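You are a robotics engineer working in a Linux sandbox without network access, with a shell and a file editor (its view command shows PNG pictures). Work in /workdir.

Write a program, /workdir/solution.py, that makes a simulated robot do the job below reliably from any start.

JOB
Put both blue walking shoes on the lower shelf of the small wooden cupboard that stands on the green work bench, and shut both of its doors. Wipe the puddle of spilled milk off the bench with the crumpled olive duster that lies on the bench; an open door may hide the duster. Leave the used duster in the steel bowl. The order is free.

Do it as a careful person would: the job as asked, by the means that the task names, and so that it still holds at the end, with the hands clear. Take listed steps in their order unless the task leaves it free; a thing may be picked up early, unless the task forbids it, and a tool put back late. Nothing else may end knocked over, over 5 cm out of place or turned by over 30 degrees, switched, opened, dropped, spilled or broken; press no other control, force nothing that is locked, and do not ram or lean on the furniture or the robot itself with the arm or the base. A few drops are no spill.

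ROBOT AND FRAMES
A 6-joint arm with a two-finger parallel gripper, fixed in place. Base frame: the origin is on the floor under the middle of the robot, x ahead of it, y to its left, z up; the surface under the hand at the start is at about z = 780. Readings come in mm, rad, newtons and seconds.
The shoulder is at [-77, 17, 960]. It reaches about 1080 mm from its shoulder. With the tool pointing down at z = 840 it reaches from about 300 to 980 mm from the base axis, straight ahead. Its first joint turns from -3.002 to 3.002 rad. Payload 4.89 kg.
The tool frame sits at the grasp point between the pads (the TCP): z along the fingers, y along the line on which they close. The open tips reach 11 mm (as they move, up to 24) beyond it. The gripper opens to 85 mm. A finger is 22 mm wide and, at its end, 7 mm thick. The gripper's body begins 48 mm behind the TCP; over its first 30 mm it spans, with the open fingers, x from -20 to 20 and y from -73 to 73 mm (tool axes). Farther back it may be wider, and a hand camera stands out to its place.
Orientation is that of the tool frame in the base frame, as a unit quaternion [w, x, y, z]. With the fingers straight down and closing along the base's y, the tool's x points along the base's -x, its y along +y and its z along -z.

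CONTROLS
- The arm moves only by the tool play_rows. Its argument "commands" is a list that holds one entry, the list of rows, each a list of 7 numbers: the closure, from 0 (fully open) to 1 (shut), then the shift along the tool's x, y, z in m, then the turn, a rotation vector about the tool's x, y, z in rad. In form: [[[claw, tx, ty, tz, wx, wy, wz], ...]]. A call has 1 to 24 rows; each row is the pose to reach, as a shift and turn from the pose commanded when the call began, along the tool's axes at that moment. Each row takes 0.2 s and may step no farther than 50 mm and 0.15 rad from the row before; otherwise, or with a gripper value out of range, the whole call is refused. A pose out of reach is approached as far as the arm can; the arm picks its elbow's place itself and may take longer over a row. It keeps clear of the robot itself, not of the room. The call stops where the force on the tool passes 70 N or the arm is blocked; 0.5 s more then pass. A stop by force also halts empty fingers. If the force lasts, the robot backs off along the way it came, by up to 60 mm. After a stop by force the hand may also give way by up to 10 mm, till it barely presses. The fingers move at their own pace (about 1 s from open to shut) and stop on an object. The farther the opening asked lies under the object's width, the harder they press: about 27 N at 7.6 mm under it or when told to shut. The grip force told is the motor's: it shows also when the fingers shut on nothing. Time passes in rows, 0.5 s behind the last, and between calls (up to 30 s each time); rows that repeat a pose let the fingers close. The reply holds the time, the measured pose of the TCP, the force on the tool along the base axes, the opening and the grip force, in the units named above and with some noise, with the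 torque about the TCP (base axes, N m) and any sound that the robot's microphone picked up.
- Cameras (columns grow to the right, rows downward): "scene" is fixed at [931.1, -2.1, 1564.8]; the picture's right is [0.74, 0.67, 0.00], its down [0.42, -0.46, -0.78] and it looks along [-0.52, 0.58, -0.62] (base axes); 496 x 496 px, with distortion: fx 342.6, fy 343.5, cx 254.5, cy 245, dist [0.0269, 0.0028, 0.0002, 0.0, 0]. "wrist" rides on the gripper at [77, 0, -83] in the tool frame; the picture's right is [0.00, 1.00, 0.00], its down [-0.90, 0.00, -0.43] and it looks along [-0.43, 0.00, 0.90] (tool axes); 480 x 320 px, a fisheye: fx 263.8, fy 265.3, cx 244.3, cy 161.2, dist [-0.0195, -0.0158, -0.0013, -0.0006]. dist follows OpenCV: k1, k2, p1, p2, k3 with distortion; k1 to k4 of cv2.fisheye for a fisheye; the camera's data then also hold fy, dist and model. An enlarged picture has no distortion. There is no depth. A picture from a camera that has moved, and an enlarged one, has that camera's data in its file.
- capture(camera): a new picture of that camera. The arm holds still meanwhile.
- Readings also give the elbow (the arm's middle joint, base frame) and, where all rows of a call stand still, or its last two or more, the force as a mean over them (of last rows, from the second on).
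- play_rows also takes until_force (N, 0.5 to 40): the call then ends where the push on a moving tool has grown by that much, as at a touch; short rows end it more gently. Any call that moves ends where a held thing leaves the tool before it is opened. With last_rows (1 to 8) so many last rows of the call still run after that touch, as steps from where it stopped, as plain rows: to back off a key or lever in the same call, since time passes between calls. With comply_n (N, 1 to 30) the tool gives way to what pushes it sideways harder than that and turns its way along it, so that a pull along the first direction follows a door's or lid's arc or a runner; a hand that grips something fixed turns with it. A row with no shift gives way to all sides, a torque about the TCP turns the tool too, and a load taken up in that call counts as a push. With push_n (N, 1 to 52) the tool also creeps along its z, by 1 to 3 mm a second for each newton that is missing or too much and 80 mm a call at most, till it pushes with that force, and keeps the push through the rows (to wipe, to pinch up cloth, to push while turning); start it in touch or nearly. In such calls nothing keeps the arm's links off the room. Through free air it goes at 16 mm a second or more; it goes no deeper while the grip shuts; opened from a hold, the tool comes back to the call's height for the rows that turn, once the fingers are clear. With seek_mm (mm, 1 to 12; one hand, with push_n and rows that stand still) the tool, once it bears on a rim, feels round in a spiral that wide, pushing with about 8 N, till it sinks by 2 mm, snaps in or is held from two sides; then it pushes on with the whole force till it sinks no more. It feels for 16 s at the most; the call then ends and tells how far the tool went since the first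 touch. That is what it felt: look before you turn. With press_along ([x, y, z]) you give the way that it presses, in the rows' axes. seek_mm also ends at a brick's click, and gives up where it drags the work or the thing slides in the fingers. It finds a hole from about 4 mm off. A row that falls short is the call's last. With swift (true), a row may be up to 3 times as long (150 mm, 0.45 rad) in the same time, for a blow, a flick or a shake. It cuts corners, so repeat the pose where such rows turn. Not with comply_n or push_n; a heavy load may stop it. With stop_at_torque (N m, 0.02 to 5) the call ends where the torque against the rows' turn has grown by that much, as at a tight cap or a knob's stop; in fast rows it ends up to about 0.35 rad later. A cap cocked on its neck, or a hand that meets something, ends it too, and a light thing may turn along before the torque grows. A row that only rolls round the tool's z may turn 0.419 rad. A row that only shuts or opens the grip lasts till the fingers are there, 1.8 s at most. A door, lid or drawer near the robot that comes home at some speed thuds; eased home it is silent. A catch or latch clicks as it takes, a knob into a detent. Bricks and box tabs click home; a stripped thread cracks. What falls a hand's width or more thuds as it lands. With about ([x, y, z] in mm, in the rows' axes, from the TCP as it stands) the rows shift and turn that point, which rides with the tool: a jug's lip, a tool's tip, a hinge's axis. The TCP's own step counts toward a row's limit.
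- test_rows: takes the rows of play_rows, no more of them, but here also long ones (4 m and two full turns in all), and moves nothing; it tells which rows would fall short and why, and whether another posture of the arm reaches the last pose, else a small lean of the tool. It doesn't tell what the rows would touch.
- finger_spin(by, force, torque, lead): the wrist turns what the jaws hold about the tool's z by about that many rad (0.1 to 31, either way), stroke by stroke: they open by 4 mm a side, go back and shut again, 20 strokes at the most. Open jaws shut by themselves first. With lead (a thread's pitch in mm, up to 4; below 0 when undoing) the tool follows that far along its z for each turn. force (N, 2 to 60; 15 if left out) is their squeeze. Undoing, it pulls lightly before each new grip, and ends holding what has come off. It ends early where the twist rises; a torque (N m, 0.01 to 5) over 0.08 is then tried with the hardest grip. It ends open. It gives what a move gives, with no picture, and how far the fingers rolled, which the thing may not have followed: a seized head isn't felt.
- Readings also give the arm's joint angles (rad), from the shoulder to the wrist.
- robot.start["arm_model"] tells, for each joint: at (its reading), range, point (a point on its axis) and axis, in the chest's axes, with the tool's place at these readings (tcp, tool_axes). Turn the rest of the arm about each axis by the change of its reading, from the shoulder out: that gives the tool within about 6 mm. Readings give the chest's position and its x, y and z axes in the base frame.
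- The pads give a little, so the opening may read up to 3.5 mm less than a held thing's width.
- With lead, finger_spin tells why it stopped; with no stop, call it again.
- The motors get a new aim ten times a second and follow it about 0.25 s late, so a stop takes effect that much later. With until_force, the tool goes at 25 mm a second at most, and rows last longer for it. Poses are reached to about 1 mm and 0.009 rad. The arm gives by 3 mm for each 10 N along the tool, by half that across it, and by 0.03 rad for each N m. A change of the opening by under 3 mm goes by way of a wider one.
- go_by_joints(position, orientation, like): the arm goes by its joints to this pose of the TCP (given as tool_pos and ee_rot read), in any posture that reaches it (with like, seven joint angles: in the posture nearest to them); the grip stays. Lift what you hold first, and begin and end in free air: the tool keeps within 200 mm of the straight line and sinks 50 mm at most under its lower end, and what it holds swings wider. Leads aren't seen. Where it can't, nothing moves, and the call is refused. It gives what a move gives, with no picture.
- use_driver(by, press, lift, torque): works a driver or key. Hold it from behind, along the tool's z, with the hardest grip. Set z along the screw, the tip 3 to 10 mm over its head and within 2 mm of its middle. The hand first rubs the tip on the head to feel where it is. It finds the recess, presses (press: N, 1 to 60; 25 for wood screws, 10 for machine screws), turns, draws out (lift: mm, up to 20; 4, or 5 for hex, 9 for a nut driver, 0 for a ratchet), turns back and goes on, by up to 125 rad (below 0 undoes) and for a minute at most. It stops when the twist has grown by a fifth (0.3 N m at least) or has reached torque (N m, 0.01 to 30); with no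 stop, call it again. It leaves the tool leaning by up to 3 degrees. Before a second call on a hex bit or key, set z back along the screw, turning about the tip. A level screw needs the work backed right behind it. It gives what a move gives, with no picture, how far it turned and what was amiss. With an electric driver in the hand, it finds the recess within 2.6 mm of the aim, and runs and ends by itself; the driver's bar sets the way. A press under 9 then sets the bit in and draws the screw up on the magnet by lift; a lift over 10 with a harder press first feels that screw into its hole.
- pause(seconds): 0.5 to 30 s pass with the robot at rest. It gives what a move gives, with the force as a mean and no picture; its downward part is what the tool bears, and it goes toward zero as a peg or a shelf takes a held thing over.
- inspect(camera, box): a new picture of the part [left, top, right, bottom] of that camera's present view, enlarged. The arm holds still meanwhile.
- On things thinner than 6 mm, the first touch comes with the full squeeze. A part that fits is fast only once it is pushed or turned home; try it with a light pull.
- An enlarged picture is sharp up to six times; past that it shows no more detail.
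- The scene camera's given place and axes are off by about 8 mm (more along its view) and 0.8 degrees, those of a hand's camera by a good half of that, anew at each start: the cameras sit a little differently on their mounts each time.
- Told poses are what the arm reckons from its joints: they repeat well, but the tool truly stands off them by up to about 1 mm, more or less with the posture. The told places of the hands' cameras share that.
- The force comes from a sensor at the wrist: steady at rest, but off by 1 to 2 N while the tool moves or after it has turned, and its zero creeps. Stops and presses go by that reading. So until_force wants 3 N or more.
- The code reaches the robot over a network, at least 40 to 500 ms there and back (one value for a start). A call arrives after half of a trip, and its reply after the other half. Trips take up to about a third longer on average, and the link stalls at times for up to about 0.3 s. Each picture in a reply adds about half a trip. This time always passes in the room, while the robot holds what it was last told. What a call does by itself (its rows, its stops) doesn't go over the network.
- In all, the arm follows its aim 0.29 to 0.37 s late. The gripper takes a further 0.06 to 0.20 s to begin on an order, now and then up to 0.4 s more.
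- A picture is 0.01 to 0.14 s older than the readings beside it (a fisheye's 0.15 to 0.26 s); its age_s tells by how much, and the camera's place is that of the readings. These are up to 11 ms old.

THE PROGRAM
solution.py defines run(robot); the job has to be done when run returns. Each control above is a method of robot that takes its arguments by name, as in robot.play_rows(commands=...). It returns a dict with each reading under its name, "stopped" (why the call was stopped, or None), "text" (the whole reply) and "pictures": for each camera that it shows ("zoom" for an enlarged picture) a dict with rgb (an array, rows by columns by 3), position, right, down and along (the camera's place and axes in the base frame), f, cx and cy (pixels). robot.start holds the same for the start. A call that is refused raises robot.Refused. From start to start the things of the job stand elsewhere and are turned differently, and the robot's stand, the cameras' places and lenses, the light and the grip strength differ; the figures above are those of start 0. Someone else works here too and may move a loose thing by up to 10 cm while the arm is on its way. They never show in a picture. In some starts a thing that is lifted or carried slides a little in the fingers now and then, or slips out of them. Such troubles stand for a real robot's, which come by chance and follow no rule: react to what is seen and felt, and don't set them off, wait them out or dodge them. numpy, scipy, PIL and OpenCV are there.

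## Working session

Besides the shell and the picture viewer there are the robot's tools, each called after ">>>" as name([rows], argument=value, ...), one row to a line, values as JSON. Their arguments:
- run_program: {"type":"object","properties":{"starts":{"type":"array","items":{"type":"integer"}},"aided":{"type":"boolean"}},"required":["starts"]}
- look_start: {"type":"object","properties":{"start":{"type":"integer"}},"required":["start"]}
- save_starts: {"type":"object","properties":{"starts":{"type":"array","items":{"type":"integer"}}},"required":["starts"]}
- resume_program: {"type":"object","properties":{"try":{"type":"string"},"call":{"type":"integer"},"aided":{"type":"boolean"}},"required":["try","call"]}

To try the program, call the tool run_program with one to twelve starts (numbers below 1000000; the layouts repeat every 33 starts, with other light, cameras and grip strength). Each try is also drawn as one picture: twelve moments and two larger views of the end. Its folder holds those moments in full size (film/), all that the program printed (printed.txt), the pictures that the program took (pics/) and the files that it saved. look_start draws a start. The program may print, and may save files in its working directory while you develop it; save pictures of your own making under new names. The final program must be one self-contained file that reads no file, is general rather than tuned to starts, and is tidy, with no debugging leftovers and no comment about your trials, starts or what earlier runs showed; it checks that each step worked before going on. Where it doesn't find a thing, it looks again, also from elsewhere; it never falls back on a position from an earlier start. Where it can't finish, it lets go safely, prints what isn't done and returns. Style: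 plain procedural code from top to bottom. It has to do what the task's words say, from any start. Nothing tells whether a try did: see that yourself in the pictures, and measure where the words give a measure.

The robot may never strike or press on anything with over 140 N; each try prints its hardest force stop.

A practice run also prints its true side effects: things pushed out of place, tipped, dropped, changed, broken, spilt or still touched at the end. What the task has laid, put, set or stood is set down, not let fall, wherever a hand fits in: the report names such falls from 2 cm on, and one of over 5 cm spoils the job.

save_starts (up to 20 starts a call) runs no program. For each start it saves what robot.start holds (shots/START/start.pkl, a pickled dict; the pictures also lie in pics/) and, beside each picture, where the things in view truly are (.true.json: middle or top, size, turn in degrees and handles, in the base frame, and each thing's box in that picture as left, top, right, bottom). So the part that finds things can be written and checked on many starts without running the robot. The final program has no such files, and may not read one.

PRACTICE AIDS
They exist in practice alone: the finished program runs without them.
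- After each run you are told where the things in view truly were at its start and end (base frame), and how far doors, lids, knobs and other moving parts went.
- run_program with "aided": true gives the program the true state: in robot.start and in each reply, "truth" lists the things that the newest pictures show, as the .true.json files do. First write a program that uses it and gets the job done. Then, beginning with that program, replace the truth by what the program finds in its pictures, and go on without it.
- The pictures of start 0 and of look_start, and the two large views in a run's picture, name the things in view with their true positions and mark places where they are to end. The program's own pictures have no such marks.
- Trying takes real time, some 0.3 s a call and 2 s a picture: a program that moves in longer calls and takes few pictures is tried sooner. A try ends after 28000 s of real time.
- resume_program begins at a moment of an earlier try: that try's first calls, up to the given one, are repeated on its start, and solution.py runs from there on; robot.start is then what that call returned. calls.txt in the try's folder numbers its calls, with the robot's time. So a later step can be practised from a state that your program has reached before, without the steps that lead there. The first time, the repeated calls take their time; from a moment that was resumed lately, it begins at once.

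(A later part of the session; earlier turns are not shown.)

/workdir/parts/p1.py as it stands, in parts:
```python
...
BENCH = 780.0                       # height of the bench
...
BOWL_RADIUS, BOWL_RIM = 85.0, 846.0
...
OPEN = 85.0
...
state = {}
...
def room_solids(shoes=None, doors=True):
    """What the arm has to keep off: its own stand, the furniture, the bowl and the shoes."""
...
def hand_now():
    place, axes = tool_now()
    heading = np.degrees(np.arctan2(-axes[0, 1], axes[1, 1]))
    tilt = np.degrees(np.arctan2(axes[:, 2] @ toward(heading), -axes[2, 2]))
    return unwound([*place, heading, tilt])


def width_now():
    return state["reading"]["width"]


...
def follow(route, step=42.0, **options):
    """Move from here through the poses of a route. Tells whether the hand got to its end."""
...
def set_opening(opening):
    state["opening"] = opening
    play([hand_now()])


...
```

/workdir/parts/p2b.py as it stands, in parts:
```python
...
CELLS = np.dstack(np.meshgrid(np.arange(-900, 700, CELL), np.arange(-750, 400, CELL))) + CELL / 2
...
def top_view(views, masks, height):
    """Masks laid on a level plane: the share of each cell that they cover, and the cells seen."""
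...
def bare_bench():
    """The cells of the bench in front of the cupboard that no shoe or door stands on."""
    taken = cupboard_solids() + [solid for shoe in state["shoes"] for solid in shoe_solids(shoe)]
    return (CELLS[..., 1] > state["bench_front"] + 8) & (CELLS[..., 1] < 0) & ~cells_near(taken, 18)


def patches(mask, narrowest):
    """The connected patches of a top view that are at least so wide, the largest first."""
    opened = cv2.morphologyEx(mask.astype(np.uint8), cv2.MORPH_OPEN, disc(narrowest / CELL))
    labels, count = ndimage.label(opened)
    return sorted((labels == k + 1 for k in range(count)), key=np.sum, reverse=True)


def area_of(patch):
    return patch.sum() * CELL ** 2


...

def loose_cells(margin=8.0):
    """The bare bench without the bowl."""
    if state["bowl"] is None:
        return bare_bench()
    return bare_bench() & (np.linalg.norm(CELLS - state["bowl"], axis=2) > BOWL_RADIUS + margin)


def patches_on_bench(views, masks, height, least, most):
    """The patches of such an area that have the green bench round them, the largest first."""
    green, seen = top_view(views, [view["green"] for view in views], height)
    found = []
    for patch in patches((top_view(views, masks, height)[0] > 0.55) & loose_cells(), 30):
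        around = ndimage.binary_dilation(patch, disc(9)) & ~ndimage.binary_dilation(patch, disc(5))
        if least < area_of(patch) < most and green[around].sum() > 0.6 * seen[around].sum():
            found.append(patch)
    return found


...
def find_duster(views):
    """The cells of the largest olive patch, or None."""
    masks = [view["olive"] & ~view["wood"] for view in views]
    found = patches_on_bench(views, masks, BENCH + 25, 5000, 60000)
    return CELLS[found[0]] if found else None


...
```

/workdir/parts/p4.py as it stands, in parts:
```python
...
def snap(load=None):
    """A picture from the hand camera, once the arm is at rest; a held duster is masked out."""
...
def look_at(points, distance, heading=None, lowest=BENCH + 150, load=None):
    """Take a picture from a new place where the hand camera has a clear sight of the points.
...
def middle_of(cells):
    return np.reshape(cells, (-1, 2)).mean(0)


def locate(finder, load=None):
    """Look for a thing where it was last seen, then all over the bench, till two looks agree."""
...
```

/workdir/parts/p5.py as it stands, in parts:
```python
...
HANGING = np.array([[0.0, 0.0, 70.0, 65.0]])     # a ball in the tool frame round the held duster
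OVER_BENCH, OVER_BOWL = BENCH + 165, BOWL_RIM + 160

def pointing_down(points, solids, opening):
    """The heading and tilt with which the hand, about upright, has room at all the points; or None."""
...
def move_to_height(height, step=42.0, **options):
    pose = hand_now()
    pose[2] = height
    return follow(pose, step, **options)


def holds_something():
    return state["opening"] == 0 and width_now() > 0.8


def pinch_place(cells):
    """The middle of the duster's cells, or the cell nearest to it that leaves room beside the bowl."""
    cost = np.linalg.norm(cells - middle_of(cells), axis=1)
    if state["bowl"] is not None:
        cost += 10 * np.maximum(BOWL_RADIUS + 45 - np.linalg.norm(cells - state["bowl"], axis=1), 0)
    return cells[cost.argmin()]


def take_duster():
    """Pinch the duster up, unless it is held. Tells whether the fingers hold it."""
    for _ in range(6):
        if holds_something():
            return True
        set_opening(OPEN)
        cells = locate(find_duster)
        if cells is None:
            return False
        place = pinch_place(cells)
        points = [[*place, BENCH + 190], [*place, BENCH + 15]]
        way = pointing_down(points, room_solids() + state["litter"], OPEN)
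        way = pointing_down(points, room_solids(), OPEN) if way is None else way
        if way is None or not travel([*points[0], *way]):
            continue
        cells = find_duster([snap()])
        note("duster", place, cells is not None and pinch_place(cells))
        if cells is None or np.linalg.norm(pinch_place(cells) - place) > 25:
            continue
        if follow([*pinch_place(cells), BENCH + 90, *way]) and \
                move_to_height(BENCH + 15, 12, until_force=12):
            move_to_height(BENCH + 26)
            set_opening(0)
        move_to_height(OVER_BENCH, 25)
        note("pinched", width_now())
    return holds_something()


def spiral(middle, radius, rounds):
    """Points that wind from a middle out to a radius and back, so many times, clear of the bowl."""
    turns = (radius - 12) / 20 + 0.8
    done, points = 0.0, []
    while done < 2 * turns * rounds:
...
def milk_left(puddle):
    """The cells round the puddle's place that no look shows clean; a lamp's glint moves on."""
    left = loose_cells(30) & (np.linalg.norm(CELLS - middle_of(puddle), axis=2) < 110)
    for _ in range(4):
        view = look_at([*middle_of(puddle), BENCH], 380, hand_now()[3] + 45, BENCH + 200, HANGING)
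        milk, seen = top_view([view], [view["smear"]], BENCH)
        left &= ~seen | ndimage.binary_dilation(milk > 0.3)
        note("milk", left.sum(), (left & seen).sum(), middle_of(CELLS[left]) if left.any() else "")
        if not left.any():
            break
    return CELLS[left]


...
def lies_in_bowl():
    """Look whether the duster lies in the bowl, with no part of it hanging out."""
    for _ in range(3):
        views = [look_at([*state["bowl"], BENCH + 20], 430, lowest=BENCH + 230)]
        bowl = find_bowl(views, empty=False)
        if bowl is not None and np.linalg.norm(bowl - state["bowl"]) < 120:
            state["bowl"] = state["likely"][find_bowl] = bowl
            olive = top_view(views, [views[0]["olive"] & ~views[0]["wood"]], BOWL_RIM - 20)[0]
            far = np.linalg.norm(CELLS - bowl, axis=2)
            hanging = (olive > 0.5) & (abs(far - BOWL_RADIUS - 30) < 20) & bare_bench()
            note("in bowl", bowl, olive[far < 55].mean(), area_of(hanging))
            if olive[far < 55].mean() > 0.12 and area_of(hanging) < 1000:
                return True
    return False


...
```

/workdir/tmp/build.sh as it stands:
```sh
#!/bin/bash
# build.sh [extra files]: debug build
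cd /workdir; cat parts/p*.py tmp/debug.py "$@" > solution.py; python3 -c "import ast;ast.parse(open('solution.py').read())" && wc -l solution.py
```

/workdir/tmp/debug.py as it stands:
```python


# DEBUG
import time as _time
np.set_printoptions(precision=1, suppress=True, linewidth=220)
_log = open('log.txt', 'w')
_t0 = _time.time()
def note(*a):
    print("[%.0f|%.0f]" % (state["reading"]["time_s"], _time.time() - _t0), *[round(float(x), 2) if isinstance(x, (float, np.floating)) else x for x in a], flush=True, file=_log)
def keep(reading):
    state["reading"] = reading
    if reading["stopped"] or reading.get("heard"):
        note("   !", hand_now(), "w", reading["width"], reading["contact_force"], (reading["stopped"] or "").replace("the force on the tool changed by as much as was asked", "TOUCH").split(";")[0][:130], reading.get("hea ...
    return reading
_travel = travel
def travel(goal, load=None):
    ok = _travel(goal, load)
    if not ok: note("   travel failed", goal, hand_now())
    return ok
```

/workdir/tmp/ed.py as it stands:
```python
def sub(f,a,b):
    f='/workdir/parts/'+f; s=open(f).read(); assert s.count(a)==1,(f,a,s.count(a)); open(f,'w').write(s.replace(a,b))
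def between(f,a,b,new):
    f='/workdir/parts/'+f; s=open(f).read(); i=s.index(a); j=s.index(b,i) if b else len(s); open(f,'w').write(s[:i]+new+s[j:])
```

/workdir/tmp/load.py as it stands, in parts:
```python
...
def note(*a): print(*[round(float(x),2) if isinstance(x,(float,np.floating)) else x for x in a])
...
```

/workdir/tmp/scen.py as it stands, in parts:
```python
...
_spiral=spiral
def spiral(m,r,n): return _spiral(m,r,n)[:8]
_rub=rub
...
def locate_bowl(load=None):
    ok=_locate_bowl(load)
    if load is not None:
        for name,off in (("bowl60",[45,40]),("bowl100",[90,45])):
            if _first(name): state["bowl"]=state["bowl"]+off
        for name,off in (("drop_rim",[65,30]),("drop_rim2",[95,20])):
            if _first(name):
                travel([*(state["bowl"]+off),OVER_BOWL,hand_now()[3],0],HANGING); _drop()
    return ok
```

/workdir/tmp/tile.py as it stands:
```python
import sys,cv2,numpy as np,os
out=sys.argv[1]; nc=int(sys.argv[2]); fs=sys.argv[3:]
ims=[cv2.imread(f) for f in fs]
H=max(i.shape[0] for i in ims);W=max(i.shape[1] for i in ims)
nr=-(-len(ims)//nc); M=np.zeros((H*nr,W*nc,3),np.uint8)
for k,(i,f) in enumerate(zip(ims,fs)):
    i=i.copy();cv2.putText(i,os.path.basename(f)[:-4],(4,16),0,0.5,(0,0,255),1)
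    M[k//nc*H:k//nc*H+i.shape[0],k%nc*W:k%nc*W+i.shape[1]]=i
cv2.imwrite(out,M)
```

```bash
cd /workdir; for s in 3 18 22 29; do echo == $s; grep -A9 TRIGGER runs/016_start$s/log.txt | grep -v hover | sed 's/stopped in row//' | cut -c1-120; done; for s in 7 13 6 14 2 12; do echo == $s; grep -A14 TRIGGER runs/016_start$s/log.txt | grep -v "down " | sed 's/stopped in row//' | cut -c1-100; done; f(){ ls runs/016_start$1/pics/*wrist.png | tail -$2 | head -$3; }; python3 tmp/tile.py tmp/a.png 3 $(f 2 9 6)
```

```text
== 3
[42|55] TRIGGER far0
[42|57] move [ -51.4 -342.    66.9] (-52, 0, 51, 38, 0, 85) [-100. -160.   90.] 2
[64|80] shoes [ -14.9 -379.2   59.8] [ 238.4 -387.3   69.1]
[64|82] move [ -14.9 -379.2   59.8] (-38, 0, 44, 28, 0, 85) [-100.   77.   90.] 2
[104|125] carried True [-100.3   76.2   89.9] 67.7 67.7
[107|128]    ! [-100.3   39.2  843.2   89.9   28.1] w 67.7 [0.4, 0.2, -1.5]  9: TOUCH 
[123|146] shoes [-97.8  75.9  90. ] [ 238.  -386.4   69.2]
[154|178] shoes [-101.3  174.9   92.8] [ 238.1 -386.2   69. ]
== 18
[31|38] TRIGGER far1
[31|40] move [ -79.7 -354.1   88.8] (-35, 0, 51, -33, 0, 85) [ -60. -160.   90.] 2
[52|62] carried True [ -59.7 -159.7   89.8] 65.5 65.5
[56|67]    ! [ -60.3 -195.6  831.7   89.8  -32.8] w 65.5 [0.4, 0.2, 0.7]  14: TOUCH 
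[75|91] shoes [ -58.3 -164.3   89.9] [  86.3 -398.9  302.9]
[75|93] move [ -58.3 -164.3   89.9] (-38, 0, 44, 28, 0, 85) [-70.  77.  90.] 2
[104|122] carried True [-70.   77.   90.3] 67.6 67.6
[107|125]    ! [-69.4  38.6 843.3  90.4  28.1] w 67.6 [0.2, -0.5, -0.5]  9: TOUCH 
== 22
[60|66] TRIGGER slip_mid
[68|77] carried False [-123.8 -221.3  198.6] 66.6 52.5
[70|79]    ! [ -87.8 -209.2  864.5  198.6   28. ] w 52.5 [0.3, 0.7, 0.7]  3: TOUCH 
[79|91] shoes [-121.7 -220.3  197.7] [ 127.1 -456.6  120.6]
[79|91] move [-121.7 -220.3  197.7] (-38, 0, 44, 28, 0, 85) [-55.  77.  90.] 2
[109|123] carried True [-56.3  76.8  90.2] 67.5 67.5
[112|126]    ! [-56.1  38.9 842.3  90.2  28.2] w 67.5 [0.8, -0.6, 0.1]  10: TOUCH 
[126|144] shoes [-54.9  77.8  90.1] [ 123.8 -452.4  119.9]
[158|178] shoes [-62.5 175.7  94.4] [ 123.9 -452.5  119.9]
== 29
[51|63] TRIGGER slip_edge
[59|73] carried False [-41.   16.2  81.4] 67.7 64.8
[61|74]    ! [-46.7 -21.5 864.1  81.5  27.8] w 64.8 [0.8, -0.3, 0.3]  3: TOUCH 
[68|84] shoes [-39.2   9.9  79.8] [ 290.4 -396.6    1.6]
[97|115] shoes [-28.6 173.   89.9] [ 286.2 -393.     2.5]
[97|116] move [ 286.2 -393.     2.5] (-38, 0, 44, 28, 0, 85) [-160.   77.   90.] 5
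[138|157] carried True [-160.9   76.    90.2] 68.0 68.0
[140|159]    ! [-160.8   38.5  842.8   90.2   28.1] w 68.0 [0.1, -0.3, -1.0]  8: TOUCH 
[148|167] shoes [-28.9 173.2  90. ] [-162.9   75.6   90.6]
== 7
[305|407] TRIGGER drop_way
[328|507] duster [-307.5 -287.5] [-307.5 -297.5]
[339|576] pinched 3.1
[344|647]    ! [-233.3 -379.8  807.7  149.8    0. ] w 3.1 [0.0, -0.5, 2.4]  6: TOUCH 
[344|647] rub [-245. -380.] 807.7 8
[357|793] bowl [-562.5 -397.5]
[378|956] in bowl [-557.5 -392.5] 0.55 0.0
== 13
[336|698] TRIGGER drop_look
[353|739] duster [-447.5 -382.5] [-442.5 -382.5]
[365|807] pinched 6.1
[369|871] bowl [-582.5 -447.5]
[389|1075] in bowl [-582.5 -447.5] 0.46 0.0
== 6
[313|750] TRIGGER bowl60
[313|750] bowl [-542.5 -402.5]
[322|905]    ! [-542.7 -402.9  837.7  120.    -0.2] w 4.1 [-0.1, -0.1, -0.7]  9: TOUCH 
[328|976] bowl [-582.5 -442.5]
[338|1044]    ! [-582.2 -442.9  819.4  120.3   -0.1] w 4.1 [0.0, -0.4, 2.2]  11: TOUCH 
[348|1072] in bowl [-582.5 -442.5] 0.46 1200.0
[351|1075] in bowl [-582.5 -437.5] 0.43 0.0
== 14
[322|682] TRIGGER bowl100
[322|682] bowl [-537.5 -332.5]
[331|774]    ! [-537.2 -331.9  830.6  105.     0.1] w 4.0 [0.7, 0.9, 1.4]  10: TOUCH 
[336|837] bowl [-632.5 -377.5]
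[346|930]    ! [-632.5 -377.5  817.4  105.2    0. ] w 4.0 [0.5, -0.3, 2.9]  11: TOUCH 
[357|961] in bowl [-627.5 -372.5] 0.75 0.0
== 2
[306|781] TRIGGER drop_rim
[311|861] bowl [-562.5 -457.5]
== 12
[288|707] TRIGGER drop_rim2
[293|769] bowl [-617.5 -447.5]
[308|817] duster [-487.5 -437.5] [-487.5 -442.5]
[320|915] pinched 3.5
[324|968] bowl [-617.5 -442.5]
[342|1063] in bowl [-617.5 -447.5] 0.53 0.0
```

View /workdir/tmp/a.png

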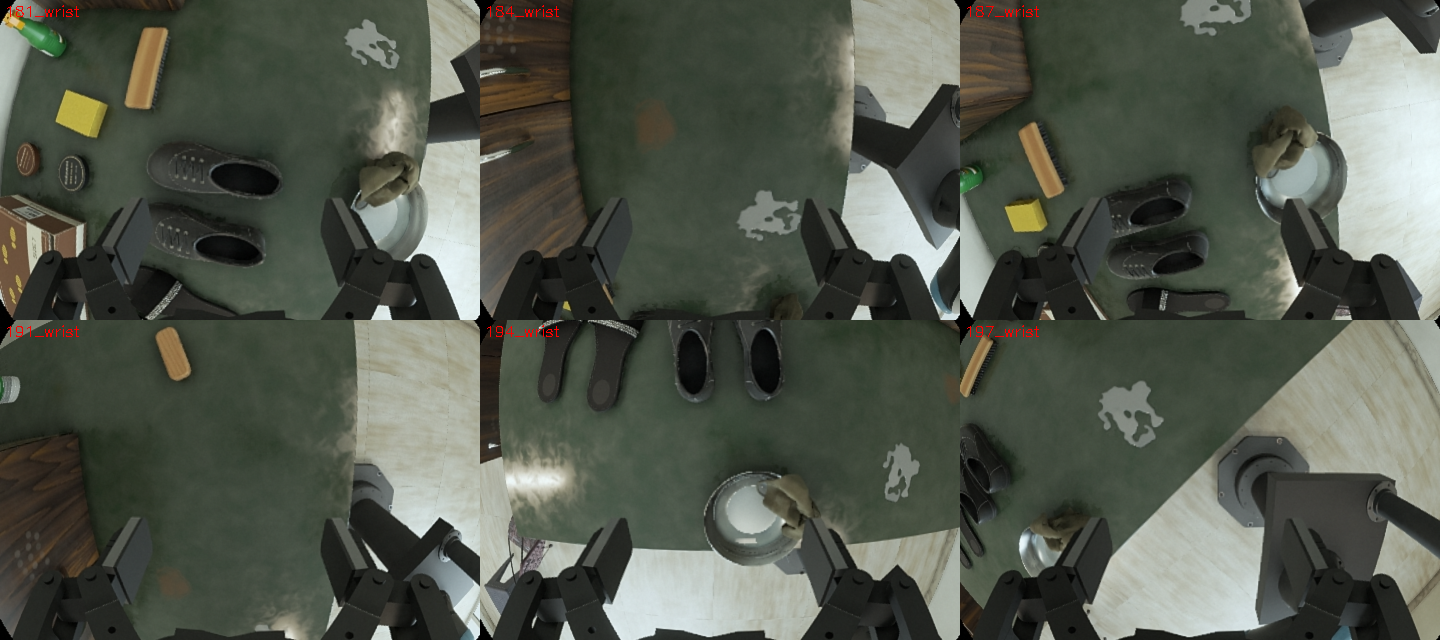

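```bash
cd /workdir && cat > tmp/e.py <<'E'
exec(open('/workdir/tmp/ed.py').read())
between('p5.py','def pinch_place','def spiral','''def pinch_place(cells):
    """The middle of the duster's cells, or the cell nearest to it that leaves room beside the bowl."""
    cost = np.linalg.norm(cells - middle_of(cells), axis=1)
    return cells[(cost + 10 * np.maximum(45 - from_rim(cells), 0)).argmin()]


def pinch(place, floor):
    """Lower the open fingers onto cloth, shut them just over the floor, and lift them."""
    heading = hand_now()[3:]
    if follow([*place, floor + 90, *heading]) and move_to_height(floor + 15, 12, until_force=12):
        move_to_height(floor + 26)
        set_opening(0)
    move_to_height(floor + OVER_BENCH - BENCH, 25)
    note("pinched", width_now())


def hover_over(place, floor):
    """Bring the open hand over a place, turned so that it can go down. Tells whether it is there."""
    points = [[*place, floor + 190], [*place, floor + 15]]
    for solids in (room_solids() + state["litter"], room_solids()):
        way = pointing_down(points, solids, OPEN)
        if way is not None:
            return travel([*points[0], *way])
    return False


def take_off_rim():
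    """Pinch up cloth that lies over the bowl's rim. Tells whether there is any."""
    view = look_at([*state["bowl"], BOWL_RIM], 400, lowest=BENCH + 230)
    olive = top_view([view], [view["olive"] & ~view["wood"]], BOWL_RIM + 10)[0]
    found = patches((olive > 0.55) & (abs(from_rim(CELLS)) < 25), 25)
    if found and hover_over(middle_of(CELLS[found[0]]), BOWL_RIM + 2):
        pinch(middle_of(CELLS[found[0]]), BOWL_RIM + 2)
    return bool(found)


def take_duster():
    """Pinch the duster up, unless it is held. Tells whether the fingers hold it."""
    for _ in range(6):
        if holds_something():
            return True
        set_opening(OPEN)
        cells = locate(find_duster)
        if cells is None:
            if state["bowl"] is None or not take_off_rim():
                return False
        elif hover_over(pinch_place(cells), BENCH):
            seen = find_duster([snap()])
            note("duster", pinch_place(cells), seen is not None and pinch_place(seen))
            if seen is not None and np.linalg.norm(pinch_place(seen) - pinch_place(cells)) < 25:
                pinch(pinch_place(seen), BENCH)
    return holds_something()


''')
between('p2b.py','def loose_cells','def patches_on_bench','''def from_rim(points):
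    """How far points lie outside the bowl's rim, as seen from above."""
    if state["bowl"] is None:
        return np.full(points.shape[:-1], np.inf)
    return np.linalg.norm(points - state["bowl"], axis=-1) - BOWL_RADIUS


''')
sub('p2b.py','''    found = []
    for patch in patches((top_view(views, masks, height)[0] > 0.55) & loose_cells(), 30):''','''    found, loose = [], bare_bench() & (from_rim(CELLS) > 8)
    for patch in patches((top_view(views, masks, height)[0] > 0.55) & loose, 30):''')
sub('p5.py','''    left = loose_cells(30) & (np.linalg.norm(CELLS - middle_of(puddle), axis=2) < 110)
''','''    left = np.linalg.norm(CELLS - middle_of(puddle), axis=2) < 115
    left &= bare_bench() & (from_rim(CELLS) > 30)
''')
sub('p5.py','''            far = np.linalg.norm(CELLS - bowl, axis=2)
            hanging = (olive > 0.5) & (abs(far - BOWL_RADIUS - 30) < 20) & bare_bench()
            note("in bowl", bowl, olive[far < 55].mean(), area_of(hanging))
            if olive[far < 55].mean() > 0.12 and area_of(hanging) < 1000:
''','''            hanging = (olive > 0.5) & (abs(from_rim(CELLS) - 30) < 20) & bare_bench()
            note("in bowl", bowl, olive[from_rim(CELLS) < -30].mean(), area_of(hanging))
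            if olive[from_rim(CELLS) < -30].mean() > 0.12 and area_of(hanging) < 1000:
''')
sub('p5.py','''    heading = hand_now()[3:]
    if follow([*place, floor + 90, *heading]) and move_to_height(floor + 15, 12, until_force=12):
''','''    above = [*place, floor + 90, *hand_now()[3:]]
    if follow(above) and move_to_height(floor + 15, 12, until_force=12):
''')
sub('p5.py','move_to_height(floor + OVER_BENCH - BENCH, 25)','move_to_height(floor + CLOTH_LIFT, 25)')
sub('p5.py','OVER_BENCH, OVER_BOWL = BENCH + 165, BOWL_RIM + 160','''CLOTH_LIFT = 165.0                               # a height of the hand at which the duster hangs free
OVER_BENCH, OVER_BOWL = BENCH + CLOTH_LIFT, BOWL_RIM + CLOTH_LIFT''')
E
python3 tmp/e.py; python3 - <<'E'
import re
s=open('/workdir/tmp/scen.py').read()
d=eval(s.split('\n')[0][4:])
d2={'far0':d['far1'],'drop_rim':d['drop_rim'],'drop_rim2':d['drop_rim2'],'drop_rim3':d['bowl60'],'drop_rim4':d['drop_look']}
s='_S='+repr(d2)+'\n'+s.split('\n',1)[1]
s=s.replace('("drop_rim2",[95,20])','("drop_rim2",[78,10]),("drop_rim3",[40,45]),("drop_rim4",[70,-20])')
open('/workdir/tmp/scen2.py','w').write(s)
E
bash tmp/build.sh tmp/scen2.py
```

```text
1631 solution.py
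```

>>> run_program(starts=[18,2,12,6,13])

```text
start 18: the program ran to its end; ended at 364 s after 163 calls; force stops 0; side effects: bench rag was laid on the spill, not wiped over it; picture: runs/017_start18/film.png
truly, at the start (base frame, mm): walking shoe middle [403.0, -262.0, 819.0], turned -45.0 degrees; small cupboard lower shelf top [739.0, -710.0, 798.0], turned -135.0 degrees; walking shoe middle [253.0, -348.0, 819.0], turned 167.0 degrees; left small cupboard door middle [704.0, -277.0, 1002.0], turned to 95.0 degrees (shut 0.0, open 112.0); right small cupboard door middle [331.0, -652.0, 1002.0], turned to 80.0 degrees (shut 0.0, open 112.0); olive duster middle [771.0, -157.0, 793.0], its own corners [[858.0, -157.0, 781.0], [760.0, -88.0, 782.0], [709.0, -137.0, 782.0], [791.0, -227.0, 782.0]], 36% lying open; steel water bowl middle [662.0, 120.0, 813.0], turned -22.0 degrees
truly, at the end (base frame, mm): left small cupboard door middle [695.0, -470.0, 1002.0], turned to -0.0 degrees (shut 0.0, open 112.0); right small cupboard door middle [498.0, -667.0, 1002.0], turned to -0.0 degrees (shut 0.0, open 112.0); olive duster middle [657.0, 121.0, 805.0], its own corners [[693.0, 107.0, 788.0], [620.0, 152.0, 794.0], [607.0, 105.0, 797.0], [707.0, 106.0, 788.0]], 27% lying open; steel water bowl middle [662.0, 120.0, 813.0], turned -22.0 degrees; school shoe middle [881.0, -67.0, 815.0], turned -41.0 degrees; school shoe middle [957.0, 11.0, 815.0], turned -41.0 degrees; dark shoe brush middle [891.0, -283.0, 799.0], turned -129.0 degrees
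truly, parts that move: left small cupboard door turns from 0 (shut) to 112 (open) degrees: 95 at the start, -0 to 95 on the way, -0 at the end; right small cupboard door turns from 0 (shut) to 112 (open) degrees: 80 at the start, 0 to 80 on the way, -0 at the end; right bench drawer slides from 0 (shut) to 330 (open) mm: 0 at the start, 0 to 0 on the way, 0 at the end; middle bench drawer slides from 0 (shut) to 330 (open) mm: 0 at the start, 0 to 0 on the way, 0 at the end; left bench drawer slides from 0 (shut) to 330 (open) mm: 0 at the start, 0 to 0 on the way, 0 at the end

start 2: the program ran to its end; ended at 388 s after 187 calls; force stops 0; side effects: bench rag was laid on the spill, not wiped over it; picture: runs/017_start2/film.png
truly, at the start (base frame, mm): walking shoe middle [392.0, -671.0, 819.0], turned 140.0 degrees; small cupboard lower shelf top [668.0, -923.0, 798.0], turned -135.0 degrees; walking shoe middle [58.0, -715.0, 819.0], turned 48.0 degrees; left small cupboard door middle [633.0, -489.0, 1002.0], turned to 95.0 degrees (shut 0.0, open 112.0); right small cupboard door middle [260.0, -864.0, 1002.0], turned to 80.0 degrees (shut 0.0, open 112.0); olive duster middle [700.0, -369.0, 793.0], its own corners [[788.0, -369.0, 781.0], [689.0, -300.0, 782.0], [639.0, -349.0, 782.0], [720.0, -439.0, 782.0]], 36% lying open; steel water bowl middle [601.0, -58.0, 813.0], turned 53.0 degrees
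truly, at the end (base frame, mm): left small cupboard door middle [624.0, -682.0, 1002.0], turned to -0.0 degrees (shut 0.0, open 112.0); right small cupboard door middle [428.0, -879.0, 1002.0], turned to -0.0 degrees (shut 0.0, open 112.0); olive duster middle [607.0, -43.0, 803.0], its own corners [[608.0, -19.0, 788.0], [598.0, -41.0, 790.0], [624.0, -57.0, 796.0], [632.0, -27.0, 788.0]], 18% lying open; steel water bowl middle [601.0, -58.0, 813.0], turned 53.0 degrees; tie of the olive duster middle [643.0, 7.0, 826.0]
truly, parts that move: left small cupboard door turns from 0 (shut) to 112 (open) degrees: 95 at the start, -0 to 95 on the way, -0 at the end; right small cupboard door turns from 0 (shut) to 112 (open) degrees: 80 at the start, 0 to 80 on the way, -0 at the end; surface cleaner bottle trigger turns from 0 (shut) to 20 (open) degrees: -0 at the start, -0 to -0 on the way, -0 at the end

start 12: the program ran to its end; ended at 425 s after 210 calls; force stops 0; side effects: bench rag was laid on the spill, not wiped over it; picture: runs/017_start12/film.png
truly, at the start (base frame, mm): walking shoe middle [863.0, 153.0, 819.0], turned 13.0 degrees; small cupboard lower shelf top [1205.0, 315.0, 798.0], turned -45.0 degrees; walking shoe middle [806.0, -55.0, 819.0], turned -44.0 degrees; left small cupboard door middle [772.0, 280.0, 1002.0], turned to 95.0 degrees (shut 0.0, open 112.0); right small cupboard door middle [1147.0, -93.0, 1002.0], turned to 80.0 degrees (shut 0.0, open 112.0); olive duster middle [652.0, 347.0, 793.0], its own corners [[652.0, 434.0, 781.0], [583.0, 335.0, 782.0], [632.0, 285.0, 782.0], [722.0, 367.0, 782.0]], 36% lying open; steel water bowl middle [307.0, 301.0, 813.0], turned 135.0 degrees
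truly, at the end (base frame, mm): left small cupboard door middle [965.0, 271.0, 1002.0], turned to -0.0 degrees (shut 0.0, open 112.0); right small cupboard door middle [1162.0, 75.0, 1002.0], turned to -0.0 degrees (shut 0.0, open 112.0); olive duster middle [313.0, 299.0, 802.0], its own corners [[346.0, 345.0, 799.0], [302.0, 315.0, 788.0], [288.0, 242.0, 802.0], [355.0, 302.0, 795.0]], 24% lying open; steel water bowl middle [307.0, 301.0, 813.0], turned 135.0 degrees; school shoe middle [484.0, 533.0, 815.0], turned 49.0 degrees; school shoe middle [562.0, 457.0, 815.0], turned 49.0 degrees; flat sandal middle [379.0, 644.0, 807.0], turned 33.0 degrees
truly, parts that move: left small cupboard door turns from 0 (shut) to 112 (open) degrees: 95 at the start, -0 to 95 on the way, -0 at the end; right small cupboard door turns from 0 (shut) to 112 (open) degrees: 80 at the start, 0 to 80 on the way, -0 at the end; middle bench drawer slides from 0 (shut) to 330 (open) mm: 0 at the start, 0 to 0 on the way, 0 at the end; right bench drawer slides from 0 (shut) to 330 (open) mm: 0 at the start, 0 to 0 on the way, 0 at the end; surface cleaner bottle trigger turns from 0 (shut) to 20 (open) degrees: -0 at the start, -0 to -0 on the way, -0 at the end; left bench drawer slides from 0 (shut) to 330 (open) mm: 0 at the start, 0 to 0 on the way, 0 at the end

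start 6: the program ran to its end; ended at 419 s after 180 calls; force stops 0; side effects: bench rag was laid on the spill, not wiped over it; picture: runs/017_start6/film.png
truly, at the start (base frame, mm): walking shoe middle [608.0, -107.0, 819.0], turned -177.0 degrees; small cupboard lower shelf top [1075.0, -230.0, 798.0], turned -90.0 degrees; walking shoe middle [439.0, -319.0, 819.0], turned -23.0 degrees; left small cupboard door middle [744.0, 52.0, 1002.0], turned to 95.0 degrees (shut 0.0, open 112.0); right small cupboard door middle [745.0, -477.0, 1002.0], turned to 80.0 degrees (shut 0.0, open 112.0); olive duster middle [706.0, 184.0, 793.0], its own corners [[768.0, 246.0, 781.0], [649.0, 225.0, 782.0], [649.0, 155.0, 782.0], [770.0, 149.0, 782.0]], 36% lying open; steel water bowl middle [431.0, 359.0, 813.0], turned 49.0 degrees
truly, at the end (base frame, mm): left small cupboard door middle [874.0, -91.0, 1002.0], turned to -0.0 degrees (shut 0.0, open 112.0); right small cupboard door middle [874.0, -369.0, 1002.0], turned to -0.0 degrees (shut 0.0, open 112.0); olive duster middle [428.0, 382.0, 802.0], its own corners [[406.0, 424.0, 816.0], [427.0, 359.0, 793.0], [470.0, 348.0, 788.0], [469.0, 416.0, 810.0]], 18% lying open; steel water bowl middle [431.0, 359.0, 813.0], turned 49.0 degrees; tie of the olive duster middle [450.0, 439.0, 825.0]
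truly, parts that move: left small cupboard door turns from 0 (shut) to 112 (open) degrees: 95 at the start, -0 to 95 on the way, -0 at the end; right small cupboard door turns from 0 (shut) to 112 (open) degrees: 80 at the start, 0 to 80 on the way, -0 at the end; middle bench drawer slides from 0 (shut) to 330 (open) mm: 0 at the start, 0 to 0 on the way, 0 at the end; right bench drawer slides from 0 (shut) to 330 (open) mm: 0 at the start, 0 to 0 on the way, 0 at the end; left bench drawer slides from 0 (shut) to 330 (open) mm: 0 at the start, 0 to 0 on the way, 0 at the end; surface cleaner bottle trigger turns from 0 (shut) to 20 (open) degrees: -0 at the start, -0 to -0 on the way, -0 at the end

start 13: the program ran to its end; ended at 434 s after 190 calls; force stops 0; side effects: bench rag was laid on the spill, not wiped over it; picture: runs/017_start13/film.png
truly, at the start (base frame, mm): walking shoe middle [489.0, -620.0, 819.0], turned -33.0 degrees; small cupboard lower shelf top [668.0, -923.0, 798.0], turned -135.0 degrees; walking shoe middle [177.0, -473.0, 819.0], turned 16.0 degrees; left small cupboard door middle [633.0, -489.0, 1002.0], turned to 95.0 degrees (shut 0.0, open 112.0); right small cupboard door middle [260.0, -864.0, 1002.0], turned to 80.0 degrees (shut 0.0, open 112.0); olive duster middle [700.0, -369.0, 793.0], its own corners [[788.0, -369.0, 781.0], [689.0, -300.0, 782.0], [639.0, -349.0, 782.0], [720.0, -439.0, 782.0]], 36% lying open; steel water bowl middle [625.0, -51.0, 813.0], turned 106.0 degrees
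truly, at the end (base frame, mm): left small cupboard door middle [624.0, -682.0, 1002.0], turned to -0.0 degrees (shut 0.0, open 112.0); right small cupboard door middle [428.0, -879.0, 1002.0], turned to -0.0 degrees (shut 0.0, open 112.0); olive duster middle [627.0, -46.0, 803.0], its own corners [[614.0, -43.0, 788.0], [577.0, -67.0, 792.0], [635.0, -63.0, 792.0], [660.0, -58.0, 788.0]], 20% lying open; steel water bowl middle [625.0, -51.0, 813.0], turned 106.0 degrees
truly, parts that move: left small cupboard door turns from 0 (shut) to 112 (open) degrees: 95 at the start, -0 to 95 on the way, -0 at the end; right small cupboard door turns from 0 (shut) to 112 (open) degrees: 80 at the start, 0 to 80 on the way, -0 at the end; middle bench drawer slides from 0 (shut) to 330 (open) mm: 0 at the start, 0 to 0 on the way, 0 at the end; surface cleaner bottle trigger turns from 0 (shut) to 20 (open) degrees: -0 at the start, -0 to -0 on the way, -0 at the end; left bench drawer slides from 0 (shut) to 330 (open) mm: 0 at the start, 0 to 0 on the way, 0 at the end
```

```bash
cd /workdir; grep -A12 TRIGGER runs/017_start18/log.txt | sed 's/stopped in row//' | cut -c1-120; for s in 2 6; do echo == $s; grep -A14 TRIGGER runs/017_start$s/log.txt | grep -v "down " | sed 's/stopped in row//' | cut -c1-100; done
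```

```text
[32|40] TRIGGER far0
[32|42] move [  88.3 -398.7  303.6] (-52, 0, 51, 38, 0, 85) [  60. -160.    0.] 3
[43|50] hover [  88.3 -398.7  303.6] [  89.9 -404.4  303.1] 0.95
[59|63] carried True [  59.3 -160.1    0.3] 65.2 64.3
[62|66]    ! [   7.5 -159.6  834.7    0.3   38.6] w 64.0 [0.7, 0.1, -1.9]  13: TOUCH 
[71|74] shoes [  52.2 -159.   360.6] [ -80.7 -355.5   89.3]
[71|75] move [  52.2 -159.   360.6] (-38, 0, 44, 28, 0, 85) [-70.  77.  90.] 2
[77|79] hover [  52.2 -159.   360.6] [  57.8 -159.5  360.3] 0.85
[98|95] carried True [-69.9  77.1  89.8] 68.0 68.0
[100|97]    ! [-69.9  39.5 842.2  89.8  28.4] w 68.0 [0.5, -0.2, 0.2]  9: TOUCH 
[113|108] shoes [-69.9  77.2  89.3] [ -79.5 -352.3   88.9]
[138|130] shoes [-64.5 179.2  89.1] [ -79.8 -354.4   89. ]
[138|130] move [ -79.8 -354.4   89. ] (-38, 0, 44, 28, 0, 85) [50.2 88.1 83. ] 2
== 2
[302|559] TRIGGER drop_rim
[307|602] bowl [-562.5 -457.5]
[365|692] pinched 1.6
[369|715] bowl [-567.5 -457.5]
[387|836] in bowl [-562.5 -457.5] 0.46 0.0
== 6
[316|659] TRIGGER drop_rim3
[323|710] bowl [-587.5 -442.5]
[394|812] pinched 3.7
[398|842] bowl [-582.5 -437.5]
[419|952] in bowl [-582.5 -437.5] 0.38 25.0
```

```bash
cd /workdir && ls && cat tmp/build.sh && wc -l parts/*.py && grep -n "note(" parts/*.py
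```

```text
parts
pics
runs
shots
solution.py
start0
tmp
#!/bin/bash
# build.sh [extra files]: debug build
cd /workdir; cat parts/p*.py tmp/debug.py "$@" > solution.py; python3 -c "import ast;ast.parse(open('solution.py').read())" && wc -l solution.py
  423 parts/p1.py
  215 parts/p2a.py
  198 parts/p2b.py
  230 parts/p3.py
  264 parts/p4.py
  191 parts/p5.py
   28 parts/p9.py
 1549 total
parts/p4.py:146:    note("hover", shoe, seen, fit)
parts/p4.py:170:    note("carried", going, place, held, width_now())
parts/p4.py:201:        note("shoes", *state["shoes"])
parts/p4.py:207:            note("move", *(move and (move[0], tuple(round(x) for x in move[1]), held_shoe(move[2][-1], move[1]), len(move[2])) or ()))
parts/p4.py:244:    note("door", side, angle, way, room[cost.argmin()])
parts/p4.py:250:    note("tip", tool_now()[0] + 22 * tool_now()[1][:, 2])
parts/p4.py:259:        note("doors", state["doors"])
parts/p5.py:16:    note("down", ways[cost.argmin()], room[cost.argmin()])
parts/p5.py:43:    note("pinched", width_now())
parts/p5.py:78:            note("duster", pinch_place(cells), seen is not None and pinch_place(seen))
parts/p5.py:110:    note("rub", middle, height, len(points))
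parts/p5.py:125:        note("milk", left.sum(), (left & seen).sum(), middle_of(CELLS[left]) if left.any() else "")
parts/p5.py:138:    note("puddle", middle_of(puddle), len(puddle), "bowl", state["bowl"])
parts/p5.py:166:            note("in bowl", bowl, olive[from_rim(CELLS) < -30].mean(), area_of(hanging))
parts/p5.py:178:        note("bowl", bowl)
parts/p9.py:13:            note("survey", state["origin"], state["yaw"], *state["doors"].values(), state["mount"][:3], np.degrees(state["mount"][3:]), state["bench_front"], state["shoes"], state["bowl"], len(state["litter"]))
```

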